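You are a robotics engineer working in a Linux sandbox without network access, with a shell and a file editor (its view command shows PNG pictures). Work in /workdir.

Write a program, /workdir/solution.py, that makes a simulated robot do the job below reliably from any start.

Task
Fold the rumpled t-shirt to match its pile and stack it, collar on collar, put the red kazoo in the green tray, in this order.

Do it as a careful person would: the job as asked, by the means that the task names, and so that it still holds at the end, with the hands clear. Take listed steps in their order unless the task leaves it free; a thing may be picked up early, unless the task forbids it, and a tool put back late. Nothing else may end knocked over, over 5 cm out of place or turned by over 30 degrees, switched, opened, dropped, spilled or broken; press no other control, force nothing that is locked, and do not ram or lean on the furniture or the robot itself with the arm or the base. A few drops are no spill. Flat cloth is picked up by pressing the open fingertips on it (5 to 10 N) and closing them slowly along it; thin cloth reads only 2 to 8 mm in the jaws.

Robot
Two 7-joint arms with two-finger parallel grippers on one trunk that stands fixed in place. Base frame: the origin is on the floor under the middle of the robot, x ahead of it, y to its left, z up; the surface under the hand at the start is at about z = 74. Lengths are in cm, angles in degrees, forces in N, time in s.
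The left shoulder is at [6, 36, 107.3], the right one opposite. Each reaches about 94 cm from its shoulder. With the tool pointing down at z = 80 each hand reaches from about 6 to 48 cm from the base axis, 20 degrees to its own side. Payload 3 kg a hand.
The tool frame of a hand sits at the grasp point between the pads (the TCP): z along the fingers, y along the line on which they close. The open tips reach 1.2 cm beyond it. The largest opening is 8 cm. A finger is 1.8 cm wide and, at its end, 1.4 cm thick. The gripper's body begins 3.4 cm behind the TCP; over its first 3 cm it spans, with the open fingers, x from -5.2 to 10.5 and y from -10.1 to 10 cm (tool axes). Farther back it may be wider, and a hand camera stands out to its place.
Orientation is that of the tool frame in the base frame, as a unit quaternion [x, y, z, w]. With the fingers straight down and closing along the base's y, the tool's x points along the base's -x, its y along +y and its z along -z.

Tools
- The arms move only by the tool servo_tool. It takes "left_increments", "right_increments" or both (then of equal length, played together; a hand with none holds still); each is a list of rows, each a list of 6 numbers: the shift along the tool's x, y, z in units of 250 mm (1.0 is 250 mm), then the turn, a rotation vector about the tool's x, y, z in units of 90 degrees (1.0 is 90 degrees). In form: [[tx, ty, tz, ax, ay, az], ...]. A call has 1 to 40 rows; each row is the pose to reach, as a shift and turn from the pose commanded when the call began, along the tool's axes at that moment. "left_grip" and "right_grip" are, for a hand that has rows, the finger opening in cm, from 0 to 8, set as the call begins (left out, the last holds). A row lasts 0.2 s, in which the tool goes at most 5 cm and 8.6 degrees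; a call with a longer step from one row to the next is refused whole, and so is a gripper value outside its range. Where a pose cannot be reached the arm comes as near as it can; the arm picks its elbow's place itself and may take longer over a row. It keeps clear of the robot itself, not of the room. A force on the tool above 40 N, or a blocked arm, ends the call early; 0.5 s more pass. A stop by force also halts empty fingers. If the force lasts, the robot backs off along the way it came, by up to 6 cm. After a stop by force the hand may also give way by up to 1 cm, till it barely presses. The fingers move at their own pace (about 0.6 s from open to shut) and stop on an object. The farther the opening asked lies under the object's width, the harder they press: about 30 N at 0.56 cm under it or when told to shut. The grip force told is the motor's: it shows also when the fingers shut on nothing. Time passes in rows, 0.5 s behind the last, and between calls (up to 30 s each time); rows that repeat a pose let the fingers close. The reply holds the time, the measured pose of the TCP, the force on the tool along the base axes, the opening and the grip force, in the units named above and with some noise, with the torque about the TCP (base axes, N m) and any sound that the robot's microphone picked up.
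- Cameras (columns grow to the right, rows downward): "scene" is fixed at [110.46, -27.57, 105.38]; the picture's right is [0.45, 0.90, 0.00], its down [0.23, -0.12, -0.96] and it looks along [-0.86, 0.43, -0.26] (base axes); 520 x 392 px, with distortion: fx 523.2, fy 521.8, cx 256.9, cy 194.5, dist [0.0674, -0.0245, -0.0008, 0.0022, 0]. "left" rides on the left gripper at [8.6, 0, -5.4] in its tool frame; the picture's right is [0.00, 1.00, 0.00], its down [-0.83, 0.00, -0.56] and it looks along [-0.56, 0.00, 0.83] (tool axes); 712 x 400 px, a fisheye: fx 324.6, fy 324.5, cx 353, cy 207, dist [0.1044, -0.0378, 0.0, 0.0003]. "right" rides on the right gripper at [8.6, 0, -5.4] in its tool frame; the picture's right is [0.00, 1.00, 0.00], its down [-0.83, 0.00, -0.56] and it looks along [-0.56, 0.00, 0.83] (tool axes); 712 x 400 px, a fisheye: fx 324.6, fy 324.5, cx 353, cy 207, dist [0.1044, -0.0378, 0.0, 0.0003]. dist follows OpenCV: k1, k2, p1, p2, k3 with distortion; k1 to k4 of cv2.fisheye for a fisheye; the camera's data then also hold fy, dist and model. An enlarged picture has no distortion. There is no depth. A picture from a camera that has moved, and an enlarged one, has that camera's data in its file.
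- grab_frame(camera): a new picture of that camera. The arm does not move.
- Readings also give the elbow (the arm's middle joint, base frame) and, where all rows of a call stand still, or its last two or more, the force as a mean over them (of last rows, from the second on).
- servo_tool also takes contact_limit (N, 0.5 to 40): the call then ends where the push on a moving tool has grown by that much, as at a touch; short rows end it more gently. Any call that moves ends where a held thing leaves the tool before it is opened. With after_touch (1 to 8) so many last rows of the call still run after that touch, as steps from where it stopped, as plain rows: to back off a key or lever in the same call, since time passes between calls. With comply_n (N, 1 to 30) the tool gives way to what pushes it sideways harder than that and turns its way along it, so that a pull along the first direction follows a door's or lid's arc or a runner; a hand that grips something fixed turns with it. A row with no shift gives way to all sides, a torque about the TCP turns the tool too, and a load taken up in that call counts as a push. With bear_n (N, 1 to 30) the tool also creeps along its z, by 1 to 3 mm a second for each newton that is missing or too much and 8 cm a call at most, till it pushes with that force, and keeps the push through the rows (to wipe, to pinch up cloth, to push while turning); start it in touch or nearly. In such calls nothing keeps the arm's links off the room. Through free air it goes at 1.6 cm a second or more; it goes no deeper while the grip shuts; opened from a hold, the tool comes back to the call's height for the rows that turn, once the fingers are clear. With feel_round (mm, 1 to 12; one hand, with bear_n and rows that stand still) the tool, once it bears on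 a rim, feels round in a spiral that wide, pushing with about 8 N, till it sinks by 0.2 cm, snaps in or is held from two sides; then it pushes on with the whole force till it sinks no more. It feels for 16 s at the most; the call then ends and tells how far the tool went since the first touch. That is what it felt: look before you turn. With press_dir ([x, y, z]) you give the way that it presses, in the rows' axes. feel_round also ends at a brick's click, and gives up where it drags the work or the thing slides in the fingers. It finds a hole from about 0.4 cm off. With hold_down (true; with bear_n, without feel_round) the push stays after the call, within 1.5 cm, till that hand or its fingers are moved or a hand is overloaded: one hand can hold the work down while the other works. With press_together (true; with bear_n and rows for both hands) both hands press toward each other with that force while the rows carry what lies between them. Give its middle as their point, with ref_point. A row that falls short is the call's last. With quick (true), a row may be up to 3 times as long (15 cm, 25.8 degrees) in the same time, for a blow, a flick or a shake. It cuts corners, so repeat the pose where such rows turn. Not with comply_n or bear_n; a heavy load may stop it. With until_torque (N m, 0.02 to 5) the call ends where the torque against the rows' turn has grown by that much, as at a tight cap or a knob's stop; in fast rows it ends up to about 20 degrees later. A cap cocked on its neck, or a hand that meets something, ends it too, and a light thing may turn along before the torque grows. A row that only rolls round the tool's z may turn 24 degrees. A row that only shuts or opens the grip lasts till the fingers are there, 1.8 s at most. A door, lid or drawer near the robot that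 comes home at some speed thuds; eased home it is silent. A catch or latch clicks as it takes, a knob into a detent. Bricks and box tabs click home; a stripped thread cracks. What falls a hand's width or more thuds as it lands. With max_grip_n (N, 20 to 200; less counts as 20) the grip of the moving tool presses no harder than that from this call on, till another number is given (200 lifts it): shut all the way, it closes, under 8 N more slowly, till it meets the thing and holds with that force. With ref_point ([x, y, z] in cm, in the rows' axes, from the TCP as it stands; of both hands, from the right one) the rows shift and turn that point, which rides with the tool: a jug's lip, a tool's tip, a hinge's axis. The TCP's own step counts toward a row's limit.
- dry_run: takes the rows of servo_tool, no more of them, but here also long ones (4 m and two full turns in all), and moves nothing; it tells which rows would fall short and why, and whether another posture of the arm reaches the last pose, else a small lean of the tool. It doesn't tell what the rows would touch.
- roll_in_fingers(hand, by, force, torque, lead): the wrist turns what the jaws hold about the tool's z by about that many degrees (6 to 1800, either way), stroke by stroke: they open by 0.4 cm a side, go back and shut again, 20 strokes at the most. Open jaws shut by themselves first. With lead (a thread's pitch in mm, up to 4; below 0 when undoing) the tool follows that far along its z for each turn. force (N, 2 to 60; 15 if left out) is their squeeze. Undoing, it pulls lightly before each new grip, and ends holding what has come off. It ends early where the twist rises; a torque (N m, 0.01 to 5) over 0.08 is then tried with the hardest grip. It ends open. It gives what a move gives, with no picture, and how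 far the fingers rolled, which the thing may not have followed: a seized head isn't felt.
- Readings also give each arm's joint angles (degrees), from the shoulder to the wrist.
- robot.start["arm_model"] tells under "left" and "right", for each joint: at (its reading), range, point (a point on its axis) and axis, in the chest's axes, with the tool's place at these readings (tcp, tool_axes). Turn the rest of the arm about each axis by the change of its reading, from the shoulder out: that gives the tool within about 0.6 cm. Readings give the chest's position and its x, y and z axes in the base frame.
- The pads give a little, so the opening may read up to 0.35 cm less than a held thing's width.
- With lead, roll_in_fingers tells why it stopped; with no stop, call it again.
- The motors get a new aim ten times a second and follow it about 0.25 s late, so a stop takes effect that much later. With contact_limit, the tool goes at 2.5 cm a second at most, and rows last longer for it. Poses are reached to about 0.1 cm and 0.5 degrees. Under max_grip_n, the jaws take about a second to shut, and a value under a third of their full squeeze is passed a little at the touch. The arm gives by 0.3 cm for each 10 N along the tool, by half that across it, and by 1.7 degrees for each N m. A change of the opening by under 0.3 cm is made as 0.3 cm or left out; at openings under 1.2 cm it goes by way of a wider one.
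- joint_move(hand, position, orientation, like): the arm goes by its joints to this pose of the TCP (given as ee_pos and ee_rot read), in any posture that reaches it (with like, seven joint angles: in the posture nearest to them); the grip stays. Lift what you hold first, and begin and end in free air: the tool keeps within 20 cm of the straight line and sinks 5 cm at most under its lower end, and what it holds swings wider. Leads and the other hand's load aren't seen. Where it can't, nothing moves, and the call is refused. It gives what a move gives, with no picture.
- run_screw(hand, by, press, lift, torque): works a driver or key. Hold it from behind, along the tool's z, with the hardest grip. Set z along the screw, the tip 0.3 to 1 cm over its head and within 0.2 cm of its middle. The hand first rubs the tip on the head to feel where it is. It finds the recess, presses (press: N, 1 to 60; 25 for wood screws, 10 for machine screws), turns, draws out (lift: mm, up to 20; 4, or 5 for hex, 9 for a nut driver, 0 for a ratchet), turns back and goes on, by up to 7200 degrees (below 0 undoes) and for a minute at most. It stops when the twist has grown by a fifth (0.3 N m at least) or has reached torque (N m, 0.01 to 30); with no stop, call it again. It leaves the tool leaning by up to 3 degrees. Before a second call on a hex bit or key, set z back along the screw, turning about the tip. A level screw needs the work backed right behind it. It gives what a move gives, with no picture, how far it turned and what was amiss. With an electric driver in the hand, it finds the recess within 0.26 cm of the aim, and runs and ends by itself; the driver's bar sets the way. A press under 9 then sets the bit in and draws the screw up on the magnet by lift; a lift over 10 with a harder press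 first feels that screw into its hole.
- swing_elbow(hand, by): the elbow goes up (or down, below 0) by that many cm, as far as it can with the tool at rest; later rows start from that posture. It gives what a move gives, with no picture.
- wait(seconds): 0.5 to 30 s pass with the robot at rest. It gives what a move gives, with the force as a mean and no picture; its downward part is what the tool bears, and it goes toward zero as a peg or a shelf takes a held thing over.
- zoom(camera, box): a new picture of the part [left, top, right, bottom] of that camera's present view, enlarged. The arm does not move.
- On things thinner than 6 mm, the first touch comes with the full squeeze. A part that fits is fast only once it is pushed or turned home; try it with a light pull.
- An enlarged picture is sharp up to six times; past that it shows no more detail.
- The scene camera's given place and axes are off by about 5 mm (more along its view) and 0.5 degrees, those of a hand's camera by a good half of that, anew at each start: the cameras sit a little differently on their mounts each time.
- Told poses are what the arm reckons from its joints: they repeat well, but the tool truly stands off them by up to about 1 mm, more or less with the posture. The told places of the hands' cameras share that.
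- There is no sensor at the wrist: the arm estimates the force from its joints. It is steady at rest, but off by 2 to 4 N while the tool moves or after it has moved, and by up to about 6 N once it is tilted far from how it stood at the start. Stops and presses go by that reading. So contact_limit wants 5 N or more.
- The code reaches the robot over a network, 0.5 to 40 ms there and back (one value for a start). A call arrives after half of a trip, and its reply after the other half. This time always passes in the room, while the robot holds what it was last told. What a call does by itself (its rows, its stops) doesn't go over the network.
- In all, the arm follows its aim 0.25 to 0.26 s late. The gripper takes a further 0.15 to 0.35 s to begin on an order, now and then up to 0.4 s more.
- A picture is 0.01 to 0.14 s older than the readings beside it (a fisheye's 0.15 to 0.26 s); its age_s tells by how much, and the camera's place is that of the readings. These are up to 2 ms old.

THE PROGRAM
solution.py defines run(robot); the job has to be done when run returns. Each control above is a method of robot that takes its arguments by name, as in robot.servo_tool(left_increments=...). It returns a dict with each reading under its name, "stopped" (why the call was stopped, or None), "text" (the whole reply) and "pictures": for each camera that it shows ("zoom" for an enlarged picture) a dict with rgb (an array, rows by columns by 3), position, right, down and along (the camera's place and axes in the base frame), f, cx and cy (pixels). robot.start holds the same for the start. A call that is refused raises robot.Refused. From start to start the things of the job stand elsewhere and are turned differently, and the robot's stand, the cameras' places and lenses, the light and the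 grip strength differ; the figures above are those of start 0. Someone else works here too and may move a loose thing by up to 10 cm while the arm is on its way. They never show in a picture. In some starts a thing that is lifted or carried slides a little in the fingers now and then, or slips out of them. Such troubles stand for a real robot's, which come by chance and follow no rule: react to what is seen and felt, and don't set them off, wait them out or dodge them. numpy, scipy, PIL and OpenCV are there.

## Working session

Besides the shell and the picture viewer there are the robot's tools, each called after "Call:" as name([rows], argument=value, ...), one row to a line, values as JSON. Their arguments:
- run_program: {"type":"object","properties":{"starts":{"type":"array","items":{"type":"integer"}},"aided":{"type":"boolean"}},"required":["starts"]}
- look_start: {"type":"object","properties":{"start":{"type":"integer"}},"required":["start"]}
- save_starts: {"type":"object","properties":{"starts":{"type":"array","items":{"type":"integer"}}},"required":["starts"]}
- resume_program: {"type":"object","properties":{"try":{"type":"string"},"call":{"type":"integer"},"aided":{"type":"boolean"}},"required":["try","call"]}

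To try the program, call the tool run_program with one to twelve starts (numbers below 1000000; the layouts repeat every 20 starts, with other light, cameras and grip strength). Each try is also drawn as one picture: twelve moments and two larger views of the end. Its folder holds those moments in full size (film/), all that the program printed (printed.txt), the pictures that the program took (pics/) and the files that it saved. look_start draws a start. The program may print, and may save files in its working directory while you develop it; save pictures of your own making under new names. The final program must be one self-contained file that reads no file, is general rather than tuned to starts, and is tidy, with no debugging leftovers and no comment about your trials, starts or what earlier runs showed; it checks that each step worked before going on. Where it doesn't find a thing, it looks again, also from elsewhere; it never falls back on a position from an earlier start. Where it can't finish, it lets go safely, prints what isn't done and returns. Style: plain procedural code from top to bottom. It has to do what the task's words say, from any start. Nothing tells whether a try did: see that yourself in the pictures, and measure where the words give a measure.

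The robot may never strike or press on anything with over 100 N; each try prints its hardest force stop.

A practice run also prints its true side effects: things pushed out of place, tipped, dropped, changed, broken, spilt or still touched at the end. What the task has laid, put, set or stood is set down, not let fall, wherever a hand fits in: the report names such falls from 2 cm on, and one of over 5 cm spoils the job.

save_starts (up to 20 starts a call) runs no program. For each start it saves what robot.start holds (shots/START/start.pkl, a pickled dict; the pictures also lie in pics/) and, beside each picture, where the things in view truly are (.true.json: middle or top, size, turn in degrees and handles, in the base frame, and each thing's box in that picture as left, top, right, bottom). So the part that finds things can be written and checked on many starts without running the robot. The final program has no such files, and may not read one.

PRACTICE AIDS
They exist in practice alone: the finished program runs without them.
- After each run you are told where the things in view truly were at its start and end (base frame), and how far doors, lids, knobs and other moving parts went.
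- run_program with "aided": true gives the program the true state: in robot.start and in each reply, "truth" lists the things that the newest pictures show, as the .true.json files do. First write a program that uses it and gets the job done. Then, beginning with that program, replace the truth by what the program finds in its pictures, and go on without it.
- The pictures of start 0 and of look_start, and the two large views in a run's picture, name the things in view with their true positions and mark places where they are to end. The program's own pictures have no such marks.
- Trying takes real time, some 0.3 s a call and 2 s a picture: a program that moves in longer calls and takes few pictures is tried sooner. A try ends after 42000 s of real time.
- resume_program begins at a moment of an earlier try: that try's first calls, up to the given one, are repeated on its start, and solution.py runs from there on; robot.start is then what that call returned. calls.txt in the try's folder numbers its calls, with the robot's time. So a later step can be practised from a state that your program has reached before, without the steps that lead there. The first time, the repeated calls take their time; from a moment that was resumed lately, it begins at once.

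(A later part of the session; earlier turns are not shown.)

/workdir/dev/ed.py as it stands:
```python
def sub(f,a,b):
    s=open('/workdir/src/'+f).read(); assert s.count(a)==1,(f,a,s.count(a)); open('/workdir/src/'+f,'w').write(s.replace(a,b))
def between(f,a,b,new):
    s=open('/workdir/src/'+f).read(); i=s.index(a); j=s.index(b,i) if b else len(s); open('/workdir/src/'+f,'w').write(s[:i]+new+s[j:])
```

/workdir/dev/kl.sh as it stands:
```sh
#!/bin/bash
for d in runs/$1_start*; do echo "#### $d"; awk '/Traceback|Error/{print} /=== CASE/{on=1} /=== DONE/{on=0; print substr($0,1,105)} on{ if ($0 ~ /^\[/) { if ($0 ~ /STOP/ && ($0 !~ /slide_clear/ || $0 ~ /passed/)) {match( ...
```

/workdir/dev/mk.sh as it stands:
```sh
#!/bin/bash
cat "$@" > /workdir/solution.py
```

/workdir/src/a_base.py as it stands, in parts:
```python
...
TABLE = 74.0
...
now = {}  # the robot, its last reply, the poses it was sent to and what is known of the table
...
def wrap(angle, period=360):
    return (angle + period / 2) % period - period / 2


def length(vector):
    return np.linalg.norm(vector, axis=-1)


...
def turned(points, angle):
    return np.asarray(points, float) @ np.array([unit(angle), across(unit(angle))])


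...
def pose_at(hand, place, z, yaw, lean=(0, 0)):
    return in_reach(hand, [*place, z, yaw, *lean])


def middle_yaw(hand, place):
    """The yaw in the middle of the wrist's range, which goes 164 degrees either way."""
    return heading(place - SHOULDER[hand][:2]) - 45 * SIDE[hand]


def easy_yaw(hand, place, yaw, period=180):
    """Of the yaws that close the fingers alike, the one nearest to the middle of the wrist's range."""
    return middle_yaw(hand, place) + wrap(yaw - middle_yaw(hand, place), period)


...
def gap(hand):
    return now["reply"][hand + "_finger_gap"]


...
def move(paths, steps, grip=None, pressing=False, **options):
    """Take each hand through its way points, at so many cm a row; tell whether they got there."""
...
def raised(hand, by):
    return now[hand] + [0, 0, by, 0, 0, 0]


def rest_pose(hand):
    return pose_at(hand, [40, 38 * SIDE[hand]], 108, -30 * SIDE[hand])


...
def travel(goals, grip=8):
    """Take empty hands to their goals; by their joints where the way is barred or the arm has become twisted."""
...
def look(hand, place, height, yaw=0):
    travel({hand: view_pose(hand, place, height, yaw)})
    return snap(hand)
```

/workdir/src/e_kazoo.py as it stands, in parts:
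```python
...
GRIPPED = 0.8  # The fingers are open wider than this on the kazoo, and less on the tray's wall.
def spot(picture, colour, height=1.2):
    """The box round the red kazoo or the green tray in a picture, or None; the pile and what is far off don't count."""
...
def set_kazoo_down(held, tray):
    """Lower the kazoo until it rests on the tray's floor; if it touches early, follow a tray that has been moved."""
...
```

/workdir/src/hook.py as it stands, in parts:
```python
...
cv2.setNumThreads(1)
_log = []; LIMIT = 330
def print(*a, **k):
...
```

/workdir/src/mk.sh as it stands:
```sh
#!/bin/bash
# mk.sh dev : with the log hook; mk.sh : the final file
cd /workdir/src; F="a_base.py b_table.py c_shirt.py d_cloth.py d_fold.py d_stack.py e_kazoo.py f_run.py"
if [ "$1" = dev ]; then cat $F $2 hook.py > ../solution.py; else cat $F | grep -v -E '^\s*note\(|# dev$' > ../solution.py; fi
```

```bash
cd /workdir; dev/kl.sh 020 | sed -e "s/('blu.*//" -e "s/, ('b$//" | cut -c1-110
```

```text
#### runs/020_start1
=== CASE 1 6.9 0 [43.075
  seen [1.2 1.5 1.7]  T:  [43.4, 25.1, 75.3], -72.0, 0
     -> False None
  seen [1.6 2.1 2.6]  T:  [44.1, 25.3, 75.3], -72.0, 0
     -> False None
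  seen [4.6 5.1 5.6]  T:  [47.0, 26.0, 75.3], -72.0, 0
     -> False (5.4, array([0., 0.]))
  seen [-3.6 -5.8 -2.2]  T:  [36.9, 22.0, 75.8], -69.0, 0
=== DONE [('red kazoo', [36.9, 22.0, 75.8], -69.0, 0), ('green tray', [37.0, 21.3, 75.2], -69.0, 0), ('bl
=== CASE 5 0 0 [35.18964
  seen [-3.7 -4.7  0.5]  T:  [34.4, 23.7, 76.4], -82.0, 90
     -> True (5.0, array([-4.25,  0.  ]))
   STOP set_kazoo_do  l[35.4,25.5,76.8] 
  seen [-2.7 -5.9 -2.9]  T:  [36.6, 20.7, 75.6], -66.0, 88
=== DONE [('red kazoo', [36.6, 20.7, 75.6], -66.0, 88), ('green tray', [37.0, 21.0, 75.2], -69.0, 0)
=== CASE 7.7 0 90 [34.34
  seen [1.5 3.5 5.5]  T:  [33.8, 32.3, 75.4], -172.0, 168
     -> False (4.0, array([-3. ,  0.5]))
   STOP carry_kazoo<  l[34.4,26.8,80.8] 
  seen [-4.1 -4.4  0.9]  T:  [35.1, 24.5, 75.9], 139.0, 167
     -> True (5.0, array([-4.,  0.]))
   STOP pick_kazoo<p  l[31.9,27.2,78.1] 40N
   STOP set_kazoo_do  l[35.6,25.0,77.1] 
  seen [-0.9 -5.9 -4.5]  T:  [37.6, 19.8, 75.9], 111.0, 168
     -> False None
  seen [-3.3 -5.8 -2.1]  T:  [36.9, 21.7, 75.8], 112.0, 180
=== DONE [('red kazoo', [36.9, 21.7, 75.8], 112.0, 180), ('green tray', [37.2, 21.2, 75.2], -71.0, 0), ('
#### runs/020_start12
=== CASE 9.4 0 90 [36.5 
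  seen [1.4 1.4 1.4]  T:  [36.2, 35.4, 75.3], -1.0, 0
     -> False None
  seen [4.2 4.2 4.2]  T:  [36.2, 38.2, 75.3], -1.0, 0
     -> False (4.6, array([0. , 0.5]))
   STOP carry_kazoo<  l[36.2,38.9,80.7] 
  seen [4.6 4.6 4.6]  T:  [36.5, 38.7, 75.3], 0.0, 0
     -> False (5.4, array([0. , 0.5]))
  seen [-3.  -5.4 -2.2]  T:  [36.6, 26.0, 75.8], -89.0, 0
=== DONE [('red kazoo', [36.6, 26.0, 75.8], -89.0, 0), ('green tray', [36.6, 25.6, 75.2], -90.0, 0), ('bl
=== CASE 0 6.5 -4 [43.  
  seen [14.2 11.6  9.1]  T:  [54.5, 29.5, 75.1], -64.0, 88
     -> False (5.4, array([0., 0.]))
   STOP set_kazoo_do  l[36.5,25.9,76.2] 
  seen [-3.  -5.2 -2.2]  T:  [36.5, 26.1, 75.6], -90.0, 88
=== DONE [('red kazoo', [36.5, 26.1, 75.6], -90.0, 88), ('green tray', [36.6, 25.6, 75.2], -90.0, 0)
=== CASE 0 4 35 [40.5   
  seen [-2.9 -5.1 -2.6]  T:  [37.3, 26.0, 75.6], -74.0, 88
=== DONE [('red kazoo', [37.3, 26.0, 75.6], -74.0, 88), ('green tray', [37.3, 25.6, 75.2], -90.0, 0)
#### runs/020_start13
=== CASE 2 6.6 -8 [48.72
  seen [6.6 7.2 7.8]  T:  [55.6, 18.7, 75.3], -78.0, 0
     -> False (5.4, array([0., 0.]))
   STOP set_kazoo_do  l[42.8,15.5,76.1] 
  seen [-3.5 -5.8 -2.9]  T:  [42.8, 15.6, 75.8], -74.0, 0
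=== DONE [('red kazoo', [42.8, 15.6, 75.8], -74.0, 0), ('green tray', [42.9, 15.6, 75.2], -74.0, 0), ('bl
=== CASE 0 5.25 0 [47.91
  seen [-1.2 -3.5 -3. ]  T:  [45.1, 16.5, 75.8], -51.0, 0
=== DONE [('red kazoo', [45.1, 16.5, 75.8], -51.0, 0), ('green tray', [42.9, 15.6, 75.2], -74.0, 0), ('bl
=== CASE 0 7 40 [49.6979
  seen [8.7 5.  1.3]  T:  [52.6, 19.4, 75.1], -34.0, 88
     -> False (5.4, array([0., 0.]))
   STOP set_kazoo_do  l[43.0,15.4,76.1] 
  JOINT left [ 48.   15.
  seen [-2.8 -5.4 -2.5]  T:  [42.9, 15.7, 75.6], -74.0, 88
=== DONE [('red kazoo', [42.9, 15.7, 75.6], -74.0, 88), ('green tray', [43.0, 15.6, 75.2], -74.0, 0)
#### runs/020_start15
=== CASE 3 3.5 -20 [37.9
  seen [-4.6 -3.8 -1.5]  T:  [35.9, 26.3, 75.6], -127.0, 88
=== DONE [('red kazoo', [35.9, 26.3, 75.6], -127.0, 88), ('green tray', [33.9, 25.2, 75.2], -109.0, 0), (
=== CASE 1 6.9 0 [40.487
  seen [15.2 11.8  8.4]  T:  [51.4, 21.2, 75.3], -70.0, 0
     -> False (4.0, array([3. , 0.5]))
   STOP pick_kazoo<p  l[52.8,18.3,76.8] 40N
  seen [13.2  9.8  6.4]  T:  [49.1, 20.4, 75.3], -70.0, 0
     -> False (5.4, array([ 0. , -0.5]))
   STOP set_kazoo_do  l[33.7,25.1,76.0] 
  seen [-2.8 -5.7 -2.8]  T:  [33.8, 25.2, 75.8], -109.0, 0
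=== DONE [('red kazoo', [33.8, 25.2, 75.8], -109.0, 0), ('green tray', [33.9, 25.2, 75.2], -109.0, 0), ('
=== CASE 5 0 0 [35.28113
  seen [-5.3 -3.6 -0.6]  T:  [32.4, 28.2, 76.2], -81.0, 98
     -> True (5.0, array([-4.25,  0.  ]))
   STOP pick_kazoo<p  l[32.0,33.2,78.6] 
  seen [-5.3 -3.7 -0.8]  T:  [32.4, 28.0, 76.2], -81.0, 98
     -> False None
  seen [-5.3 -4.1 -1. ]  T:  [32.5, 27.6, 75.6], -85.0, 88
     -> True (5.0, array([-4.25,  0.  ]))
   STOP pick_kazoo<p  l[32.4,32.5,78.4] 
  seen [-5.2 -4.  -1. ]  T:  [32.5, 27.6, 75.6], -85.0, 88
     -> False None
  seen [-3.9 -5.5 -2.4]  T:  [33.3, 26.0, 75.6], -85.0, 88
=== DONE [('red kazoo', [33.3, 26.0, 75.6], -85.0, 88), ('green tray', [33.9, 25.2, 75.2], -108.0, 0), ('
#### runs/020_start17
=== CASE 0 6.5 -4 [42.79
  seen [2.3 2.6 3. ]  T:  [45.0, 16.0, 75.1], -114.0, 88
     -> False None
  seen [4.9 5.3 5.7]  T:  [47.4, 14.8, 75.1], -114.0, 88
     -> False (5.4, array([0. , 0.5]))
   STOP carry_kazoo<  l[47.1,14.6,80.6] 
  seen [0.5 2.9 5.3]  T:  [44.6, 14.2, 75.1], -134.0, 88
     -> False (4.0, array([-3. ,  0.5]))
   STOP set_kazoo_do  l[37.9,22.4,76.2] 
  seen [-2.5 -5.7 -2.9]  T:  [37.4, 19.6, 75.6], -111.0, 88
=== DONE [('red kazoo', [37.4, 19.6, 75.6], -111.0, 88), ('green tray', [37.0, 20.0, 75.2], -110.0, 0), (
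=== CASE 0 4 35 [40.5014
  seen [-3.  -5.4 -2.9]  T:  [36.9, 19.8, 75.6], -84.0, 88
=== DONE [('red kazoo', [36.9, 19.8, 75.6], -84.0, 88), ('green tray', [37.0, 20.0, 75.2], -110.0, 0), ('
=== CASE 0 8.2 10 [44.43
   STOP l[44.5,16.7,  l[44.5,16.7,80.4] 
  seen [9.5 9.  8.4]  T:  [52.0, 15.6, 75.1], -105.0, 88
     -> False (5.4, array([0., 0.]))
  seen [-2.7 -5.3 -2.8]  T:  [37.4, 20.0, 75.6], -111.0, 88
=== DONE [('red kazoo', [37.4, 20.0, 75.6], -111.0, 88), ('green tray', [37.5, 20.1, 75.2], -110.0, 0), (
#### runs/020_start19
=== CASE 0 6.1 0 [48.895
  seen [5.8 4.1 2.5]  T:  [53.0, 20.4, 75.3], 124.0, 0
     -> False (5.4, array([1. , 0.5]))
   STOP carry_kazoo<  l[53.6,20.0,80.8] 
  seen [6.  4.3 2.6]  T:  [54.1, 18.1, 75.3], 123.0, 0
     -> False (5.4, array([0. , 0.5]))
   STOP set_kazoo_do  l[43.2,17.2,76.1] 
  seen [-3.7 -5.5 -3.1]  T:  [43.2, 16.9, 75.8], 105.0, 0
=== DONE [('red kazoo', [43.2, 16.9, 75.8], 105.0, 0), ('green tray', [43.6, 17.3, 75.2], -73.0, 0), ('bl
=== CASE 5 5 8 [46.37258
  seen [ 0.  -1.4  2.2]  T:  [45.9, 22.6, 77.8], 121.0, 0
     -> True (5.0, array([0., 0.]))
  seen [-3.5 -4.9 -3. ]  T:  [42.1, 16.8, 75.8], 110.0, 0
=== DONE [('red kazoo', [42.1, 16.8, 75.8], 110.0, 0), ('green tray', [43.1, 17.1, 75.2], -73.0, 0), ('bl
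=== CASE 4 3.8 -20 [44.9
  seen [-2.6 -4.   0.3]  T:  [42.5, 21.6, 75.9], 64.0, 166
     -> True (5.0, array([-3.25,  0.  ]))
   STOP set_kazoo_do  l[41.7,20.1,77.8] 
  seen [-1.7 -5.5 -3.8]  T:  [43.0, 15.9, 75.9], 107.0, 168
=== DONE [('red kazoo', [43.0, 15.9, 75.9], 107.0, 168), ('green tray', [43.2, 16.9, 75.2], -73.0, 0), ('
#### runs/020_start2
=== CASE -1 7.6 3 [53.52
  seen [6.  7.4 8.7]  T:  [59.1, 6.0, 75.3], 81.0, 0
     -> False (5.4, array([0., 0.]))
  seen [-3.2 -5.9 -2.6]  T:  [45.8, 6.3, 75.8], 96.0, 0
=== DONE [('red kazoo', [45.8, 6.3, 75.8], 96.0, 0), ('green tray', [45.9, 5.9, 75.2], -84.0, 0), 
=== CASE 10 0 5 [44.8326
  seen [-2.5 -5.  -3.3]  T:  [45.8, 5.5, 75.8], 95.0, 0
=== DONE [('red kazoo', [45.8, 5.5, 75.8], 95.0, 0), ('green tray', [46.7, 5.9, 75.2], -84.0, 0), 
=== CASE 9.4 0 90 [45.77
  seen [3.5 3.  2.4]  T:  [44.9, 17.1, 75.3], -180.0, 0
     -> False (4.0, array([-3. ,  0.5]))
  seen [-3.1 -5.8 -2.8]  T:  [46.6, 6.0, 75.8], 93.0, 0
=== DONE [('red kazoo', [46.6, 6.0, 75.8], 93.0, 0), ('green tray', [46.7, 5.9, 75.2], -84.0, 0), 
#### runs/020_start4
=== CASE 0 7 40 [42.    
  seen [4.7 3.6 2.5]  T:  [44.5, 20.4, 75.3], 101.0, 0
     -> False (4.0, array([0.5, 0.5]))
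  seen [-2.4 -5.7 -3.2]  T:  [35.0, 19.9, 75.8], 91.0, 0
=== DONE [('red kazoo', [35.0, 19.9, 75.8], 91.0, 0), ('green tray', [35.1, 20.1, 75.2], -92.0, 0), 
=== CASE 0 5 90 [40.    
  seen [-0.9 -4.9 -4.7]  T:  [35.7, 18.3, 75.8], 99.0, 0
     -> True (5.0, array([4.25, 0.  ]))
  seen [-0.7 -5.1 -4.8]  T:  [35.7, 18.3, 75.8], 99.0, 0
     -> False None
  seen [-2.5 -5.7 -3.4]  T:  [35.2, 19.7, 75.8], 99.0, 0
=== DONE [('red kazoo', [35.2, 19.7, 75.8], 99.0, 0), ('green tray', [35.0, 20.1, 75.2], -92.0, 0), 
=== CASE -3 5.6 12 [40.6
  seen [2.2 4.3 6.3]  T:  [45.3, 18.0, 75.3], 66.0, 0
     -> False (4.6, array([-0.5,  0.5]))
  seen [-2.4 -5.8 -3.6]  T:  [35.3, 19.6, 75.8], 90.0, 0
=== DONE [('red kazoo', [35.3, 19.6, 75.8], 90.0, 0), ('green tray', [35.3, 20.2, 75.2], -92.0, 0), 
#### runs/020_start6
=== CASE 5 0 0 [40.68263
  seen [-2.5 -3.8  0.8]  T:  [42.8, 28.4, 76.1], -81.0, 171
     -> True (5.0, array([-3.75,  0.  ]))
   STOP set_kazoo_do  l[40.7,29.1,77.0] 
  seen [-2.7 -5.5 -2.6]  T:  [40.3, 24.9, 75.9], -96.0, 168
=== DONE [('red kazoo', [40.3, 24.9, 75.9], -96.0, 168), ('green tray', [40.5, 24.8, 75.2], -94.0, 0), ('
=== CASE 7.7 0 90 [40.93
  seen [3.3 4.1 6.7]  T:  [38.2, 36.9, 75.1], 24.0, 88
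     -> False (5.4, array([0.5, 0.5]))
  seen [-2.6 -5.2 -2.8]  T:  [41.2, 24.7, 75.6], 87.0, 88
=== DONE [('red kazoo', [41.2, 24.7, 75.6], 87.0, 88), ('green tray', [41.3, 24.7, 75.2], -94.0, 0), ('bl
=== CASE 3 0 0 [41.35309
  seen [-5.4 -5.1  0.2]  T:  [41.4, 27.6, 76.4], 94.0, 90
     -> True (5.0, array([-4.25,  0.  ]))
   STOP set_kazoo_do  l[41.5,29.2,76.3] 
  seen [-2.5 -5.5 -3. ]  T:  [41.7, 24.4, 75.6], 88.0, 88
=== DONE [('red kazoo', [41.7, 24.4, 75.6], 88.0, 88), ('green tray', [41.4, 24.5, 75.2], -94.0, 0), ('bl
#### runs/020_start7
=== CASE 10 0 5 [37.2981
  seen [1.4 5.6 9.8]  T:  [38.1, 28.3, 75.1], -29.0, 88
     -> False (5.4, array([0., 0.]))
   STOP set_kazoo_do  l[39.8,14.6,76.2] 
  seen [-2.2 -5.9 -3.4]  T:  [39.9, 14.4, 75.6], -76.0, 88
=== DONE [('red kazoo', [39.9, 14.4, 75.6], -76.0, 88), ('green tray', [40.0, 15.0, 75.2], -76.0, 0)
=== CASE 9.4 0 90 [37.47
  JOINT left [ 47.2  17.
  seen [ 7.   8.7 10.4]  T:  [37.5, 32.0, 75.3], 173.0, 0
     -> False (5.4, array([0., 0.]))
  seen [-3.9 -5.6 -3.3]  T:  [40.0, 14.6, 75.8], 104.0, 0
=== DONE [('red kazoo', [40.0, 14.6, 75.8], 104.0, 0), ('green tray', [40.2, 15.0, 75.2], -76.0, 0), ('bl
=== CASE 0 6.5 -4 [46.21
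  seen [-3.4 -4.8 -2.9]  T:  [42.2, 15.6, 75.8], 118.0, 0
=== DONE [('red kazoo', [42.2, 15.6, 75.8], 118.0, 0), ('green tray', [41.1, 15.2, 75.2], -76.0, 0), ('bl
```

```bash
cd /workdir; cat > /tmp/e6.py <<'E'
exec(open('/workdir/dev/ed.py').read())
between('e_kazoo.py','def carry_kazoo','def put_kazoo_in_tray','''def set_kazoo_down(held, tray):
    """Carry the kazoo low over the rim and lower it along the tray until it rests; follow a tray that has been moved."""
    height = now["left"][2] + 5
    for _ in range(3):
        yaw = now["left"][3] + wrap(tray[3] - now["left"][3], 180)
        if abs(yaw - middle_yaw("left", tray[0])) > 150:
            yaw = easy_yaw("left", tray[0], yaw)
        above = pose_at("left", tray[0] - turned(held, yaw), height, yaw)
        for pose in (raised("left", height - now["left"][2]), above):
            move({"left": [pose]}, 2)
            if gap("left") < GRIPPED:
                return
        move({"left": [raised("left", TABLE + 2.1 - now["left"][2])]}, 0.4, contact_limit=6)
        if now["left"][2] < TABLE + 3.0 or gap("left") < GRIPPED:
            return
        before, tray = tray, spot(look("right", tray[0] - [0, 26], 44), "green") or tray
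        travel({"right": rest_pose("right")})
        if length(tray[0] - before[0]) < 2.5:
            return


''')
E
python3 /tmp/e6.py; sed -i 's/LIMIT = 330/LIMIT = 420/' src/hook.py; src/mk.sh dev; timeout 550 python3 dev/plan.py
```

```text
 0 | l+1 c  25 a  88 ok8         far 79 rm 5.3 in 1.4 | l-1 c  14 a 116 ok8         far 76 rm 5.4 in 7.0 | r+1 c  14 a -64 ok0>-146:8  far 74 rm 5.0 in 2.2 | r-1 c  14 a -92 ok4>-138:8  far 76 rm 5.1 in 7.4
 1 | l+1 c  26 a  88 ok8         far 78 rm 4.2 in 0.4 | l-1 c  14 a 124 ok0>34:8    far 75 rm 7.4 in 7.0 | r+1 c  15 a -64 ok0>-138:8  far 72 rm 4.7 in 2.6 | r-1 c  14 a -92 ok3>-138:8  far 75 rm 8.5 in 7.6
 2 | l+1 c 162 a 112 ok0>58:8    far 83 rm 1.6 in-3.0 | l-1 c  37 a 132 ok0>58:8    far 78 rm 5.9 in 0.2 | r+1 c  67 a -32 ok0>-122:7  far 78 rm 3.6 in 0.2 | r-1 c  19 a -76 ok0>-122:8  far 77 rm 5.5 in 1.4
 3 | l+1 c  42 a  72 ok0>26:8    far 79 rm 2.0 in 0.8 | l-1 c  21 a 108 ok4>26:8    far 75 rm 2.6 in 1.8 | r+1 c  31 a -72 ok0>-154:4  far 78 rm 2.8 in 0.8 | r-1 c  26 a -84 ok0>-154:8  far 79 rm 3.2 in 1.8
 4 | l+1 c  30 a  88 ok8         far 78 rm 3.4 in 1.2 | l-1 c  18 a 108 ok6>34:8    far 77 rm 3.6 in 6.4 | r+1 c  23 a -64 ok0>-146:8  far 76 rm 2.7 in 3.4 | r-1 c  14 a-100 ok8         far 76 rm 5.8 in 7.0
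 5 | l+1 c  25 a  88 ok8         far 79 rm 5.2 in 1.4 | l-1 c  15 a 116 ok7>34:8    far 76 rm 3.8 in 7.0 | r+1 c  17 a -64 ok0>-138:8  far 74 rm 3.6 in 2.2 | r-1 c  15 a -92 ok8         far 76 rm 4.4 in 7.4
 6 | l+1 c  78 a  88 ok0>26:8    far 78 rm 2.0 in-0.6 | l-1 c  31 a 108 ok0>26:8    far 75 rm 1.7 in 2.0 | r+1 c  45 a -72 ok0>-154:7  far 77 rm 1.6 in 1.0 | r-1 c  43 a -76 ok0>-154:8  far 79 rm 2.5 in 2.4
 7 | l+1 c  58 a  96 ok0>34:8    far 77 rm 0.6 in 1.4 | l-1 c  24 a 140 ok0>34:8    far 78 rm 4.6 in 9.4 | r+1 c  50 a -72 ok0>-146:8  far 77 rm 2.6 in 9.2 | r-1 c  48 a -92 ok0>-146:6  far 81 rm 3.9 in13.6
 8 | l+1 c  40 a  88 ok1>26:8    far 77 rm 3.0 in 1.6 | l-1 c  17 a 124 ok8         far 76 rm 4.2 in 5.4 | r+1 c  27 a -72 ok0>-154:8  far 75 rm 2.8 in 5.8 | r-1 c  19 a-100 ok7>-154:8  far 77 rm 4.8 in 8.8
 9 | l+1 c  50 a  80 ok4>26:8    far 76 rm 0.6 in 7.6 | l-1 c  31 a 116 ok3>26:8    far 80 rm 4.8 in15.4 | r+1 c  52 a -72 ok0>-154:8  far 78 rm 0.8 in11.2 | r-1 c  35 a-100 ok6>-154:8  far 79 rm 1.8 in14.2
10 | l+1 c  60 a  88 ok6>26:8    far 81 rm 3.7 in-0.8 | l-1 c  18 a 108 ok3>26:8    far 78 rm 4.2 in 1.8 | r+1 c  26 a -72 ok3>-146:7  far 75 rm 3.6 in 0.8 | r-1 c  16 a -84 ok6>-146:8  far 76 rm 4.0 in 1.8
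11 | l+1 c  25 a  88 ok8         far 77 rm 3.4 in 2.2 | l-1 c  18 a 116 ok8         far 75 rm 3.8 in 6.4 | r+1 c  26 a -72 ok0>-146:8  far 76 rm 4.1 in 6.4 | r-1 c  19 a -92 ok8         far 77 rm 3.2 in 8.0
12 | l+1 c  19 a  80 ok8         far 78 rm 4.3 in 2.4 | l-1 c  14 a 116 ok8         far 76 rm 4.8 in 7.4 | r+1 c  14 a -64 ok0>-146:8  far 74 rm 5.3 in 2.6 | r-1 c  14 a-100 ok7>-146:8  far 76 rm 6.5 in 7.6
13 | l+1 c  78 a  96 ok4>34:8    far 80 rm 2.4 in-1.4 | l-1 c  31 a 116 ok3>34:8    far 77 rm 2.1 in 3.6 | r+1 c  42 a -64 ok0>-146:8  far 77 rm 3.0 in 1.6 | r-1 c  35 a -76 ok0>-146:6  far 75 rm 1.6 in 2.2
14 | l+1 c  22 a  80 ok5>26:8    far 76 rm 3.4 in 2.0 | l-1 c  14 a 100 ok3>26:8    far 75 rm 3.9 in 4.4 | r+1 c  18 a -72 ok0>-154:8  far 74 rm 3.2 in 1.4 | r-1 c  14 a-108 ok1>-154:8  far 74 rm 3.7 in 5.2
15 | l+1 c  14 a  80 ok8         far 76 rm 4.2 in 4.4 | l-1 c  13 a 100 ok8         far 75 rm 4.7 in 8.2 | r+1 c  14 a -32 ok8         far 74 rm 3.8 in 1.2 | r-1 c   6 a-132 ok8         far 76 rm 4.3 in 2.6
16 | l+1 c  30 a 112 ok0>34:8    far 75 rm 5.0 in 1.6 | l-1 c  14 a 124 ok0>34:8    far 75 rm 6.7 in 6.4 | r+1 c  17 a -64 ok0>-138:8  far 72 rm 5.4 in 2.2 | r-1 c  14 a -84 ok0>-138:8  far 75 rm 7.6 in 6.4
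17 | l+1 c  28 a  88 ok8         far 79 rm 5.2 in 1.2 | l-1 c  14 a 116 ok7>34:8    far 76 rm 5.4 in 6.8 | r+1 c  14 a -64 ok0>-138:8  far 74 rm 4.6 in 2.0 | r-1 c  14 a -92 ok6>-138:8  far 76 rm 4.5 in 7.2
18 | l+1 c  26 a  80 ok8         far 79 rm 3.0 in 1.8 | l-1 c  14 a 108 ok8         far 75 rm 4.2 in 5.0 | r+1 c  17 a -72 ok0>-146:8  far 74 rm 4.0 in 4.0 | r-1 c  15 a -84 ok2>-146:8  far 75 rm 3.9 in 5.0
19 | l+1 c  76 a 104 ok0>26:8    far 78 rm 2.2 in-0.2 | l-1 c  36 a 108 ok0>26:8    far 79 rm 2.3 in 3.4 | r+1 c  40 a -72 ok0>-146:8  far 74 rm 2.4 in 1.2 | r-1 c  31 a -76 ok0>-146:8  far 77 rm 2.4 in 4.0
0.8832972049713135
```

```bash
cd /workdir; ls; ls src dev; wc -l src/*.py; cat src/mk.sh; cat src/hook.py
```

```text
dev
old
pics
runs
shots
solution.py
src
start0
dev:
cal.py
col.py
e1.py
e2.py
e3.py
e4.py
e5.py
ed.py
fin.py
kl.sh
kz.py
last.sh
lay.py
lg.sh
lib0.py
lib1.py
m_left.png
m_right.png
m_scene.png
mg.py
mk.sh
mock.py
mock0.py
mont.py
onpile.py
passes.py
pk.py
pk2.py
plan.py
shear.py
sheet.py
sheet2.py
states.pkl
t.png
t2.png
tips.pkl
tips.py
v1.py
v2.py
v3.py
v4.py
v5.py
why.py

src:
a_base.py
b_table.py
c_shirt.py
d_cloth.py
d_fold.py
d_stack.py
e_kazoo.py
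f_run.py
hook.py
mk.sh
mkx.sh
probe.py
x0.py
x1.py
x2.py
xk.py
xr.py
  315 src/a_base.py
  126 src/b_table.py
  174 src/c_shirt.py
  364 src/d_cloth.py
  200 src/d_fold.py
  174 src/d_stack.py
  150 src/e_kazoo.py
   33 src/f_run.py
   50 src/hook.py
   33 src/probe.py
  113 src/x0.py
  115 src/x1.py
   50 src/x2.py
   29 src/xk.py
    9 src/xr.py
 1935 total
#!/bin/bash
# mk.sh dev : with the log hook; mk.sh : the final file
cd /workdir/src; F="a_base.py b_table.py c_shirt.py d_cloth.py d_fold.py d_stack.py e_kazoo.py f_run.py"
if [ "$1" = dev ]; then cat $F $2 hook.py > ../solution.py; else cat $F | grep -v -E '^\s*note\(|# dev$' > ../solution.py; fi


# ======== development harness ========
import os, pickle, time, traceback
cv2.setNumThreads(1)
_log = []; LIMIT = 420
def print(*a, **k):
    if not _log: _log.append(open('log.txt', 'w'))
    _log[0].write(' '.join(str(x) for x in a) + '\n'); _log[0].flush()
note = print
class Spy:
    def __init__(s, robot):
        s.r = robot; s.start = robot.start; s.Refused = robot.Refused; s.n = 0; s.t = 0; s.T = robot.start.get('truth'); s.cpu = time.process_time()
    def __getattr__(s, name):
        def call(**k):
            import sys
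            f = sys._getframe(1); names = []
            while f and f.f_code.co_name != 'run': names.append(f.f_code.co_name); f = f.f_back
            t = time.time(); cpu = time.process_time() - s.cpu
            if s.t > LIMIT and name in ('zoom', 'grab_frame') and 'spread' in names: raise Failed('dev time limit')
            try: r = getattr(s.r, name)(**k)
            except s.Refused as e: print('  REFUSED', name, e); raise
            s.n += 1; s.cpu = time.process_time()
            s.t = r.get('time_s', s.t)
            who = '<'.join(n for n in names[:4] if n not in ('move', 'snap', 'travel', 'reachable'))
            if name == 'dry_run':
                if 'short' in r['text']: print(f'[{s.n}] DRY {who}', r['text'][:260].replace('\n', ' '))
                return r
            if r.get('pictures') and name in ('grab_frame', 'zoom'):
                s.T = r.get('truth'); pic = next(iter(r['pictures'].values()))
                pickle.dump((pic, s.T, {h: now[h] for h in HANDS}), open(f'p{s.n:03d}_{names[1] if len(names)>1 else ""}.pkl', 'wb'))
                T = [x for x in s.T or [] if x['name'] == 'orange t-shirt']
                print(f'[{s.n}] PIC {who} cpu {cpu:.1f}', {k: v for k, v in T[0].items() if k not in ('name',)} if T else '', 'PILE', [(t['centre'], t['yaw']) for t in s.T or [] if t['name'].startswith('folded') and t['centre'][2] > 76.5])
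                if 'kazoo' in who: print('  true', [(t['name'][:5], t['centre'], t['yaw'], t['tilt']) for t in s.T or [] if ('kazoo' in t['name'] or 'tray' in t['name']) and 'centre' in t])
            else:
                out = []
                for h in HANDS:
                    if h + '_increments' in k:
                        rows = k[h + '_increments']; e = np.array(r[h + '_ee_pos']) - (now[h][:3] + frame(now[h]).apply(np.array(rows[-1][:3]) * 25))
                        out.append(f"{h[0]}{np.round(r[h+'_ee_pos'],1).tolist()} e{np.round(e,1).tolist()} F{r[h+'_ft_force']} g{r[h+'_finger_gap']}/{r[h+'_finger_force']} J{np.round(r[h+'_joint angles']).astype(int).tolist()} E{np.round(r.get(h+'_elbow',0)).astype(int).tolist()}".replace(', ', ','))
                if name == 'joint_move': h = k['hand']; out = []; print('  JOINT', h, np.round(k['position'], 1), r[h + '_ee_pos'], np.round(r[h + '_joint angles']), r.get(h + '_elbow'))
                extra = [l for l in r['text'].split('\n') if l and 'joints allow' not in l and not l.startswith(('left_', 'right_', 'time_s', 'chest'))]
                print(f"[{s.n}] t{r['time_s']} n{len(rows) if out else 0} real{time.time()-t:.0f} cpu{cpu:.1f} {who}", ' '.join(out), extra or '', 'STOP' if r['stopped'] else '')
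            return r
        return call
_run = run
def run(robot):
    now['id'] = int(os.getcwd().split('start')[-1].split('_')[0])
    try: _run(Spy(robot))
    except Exception: print(traceback.format_exc())
```

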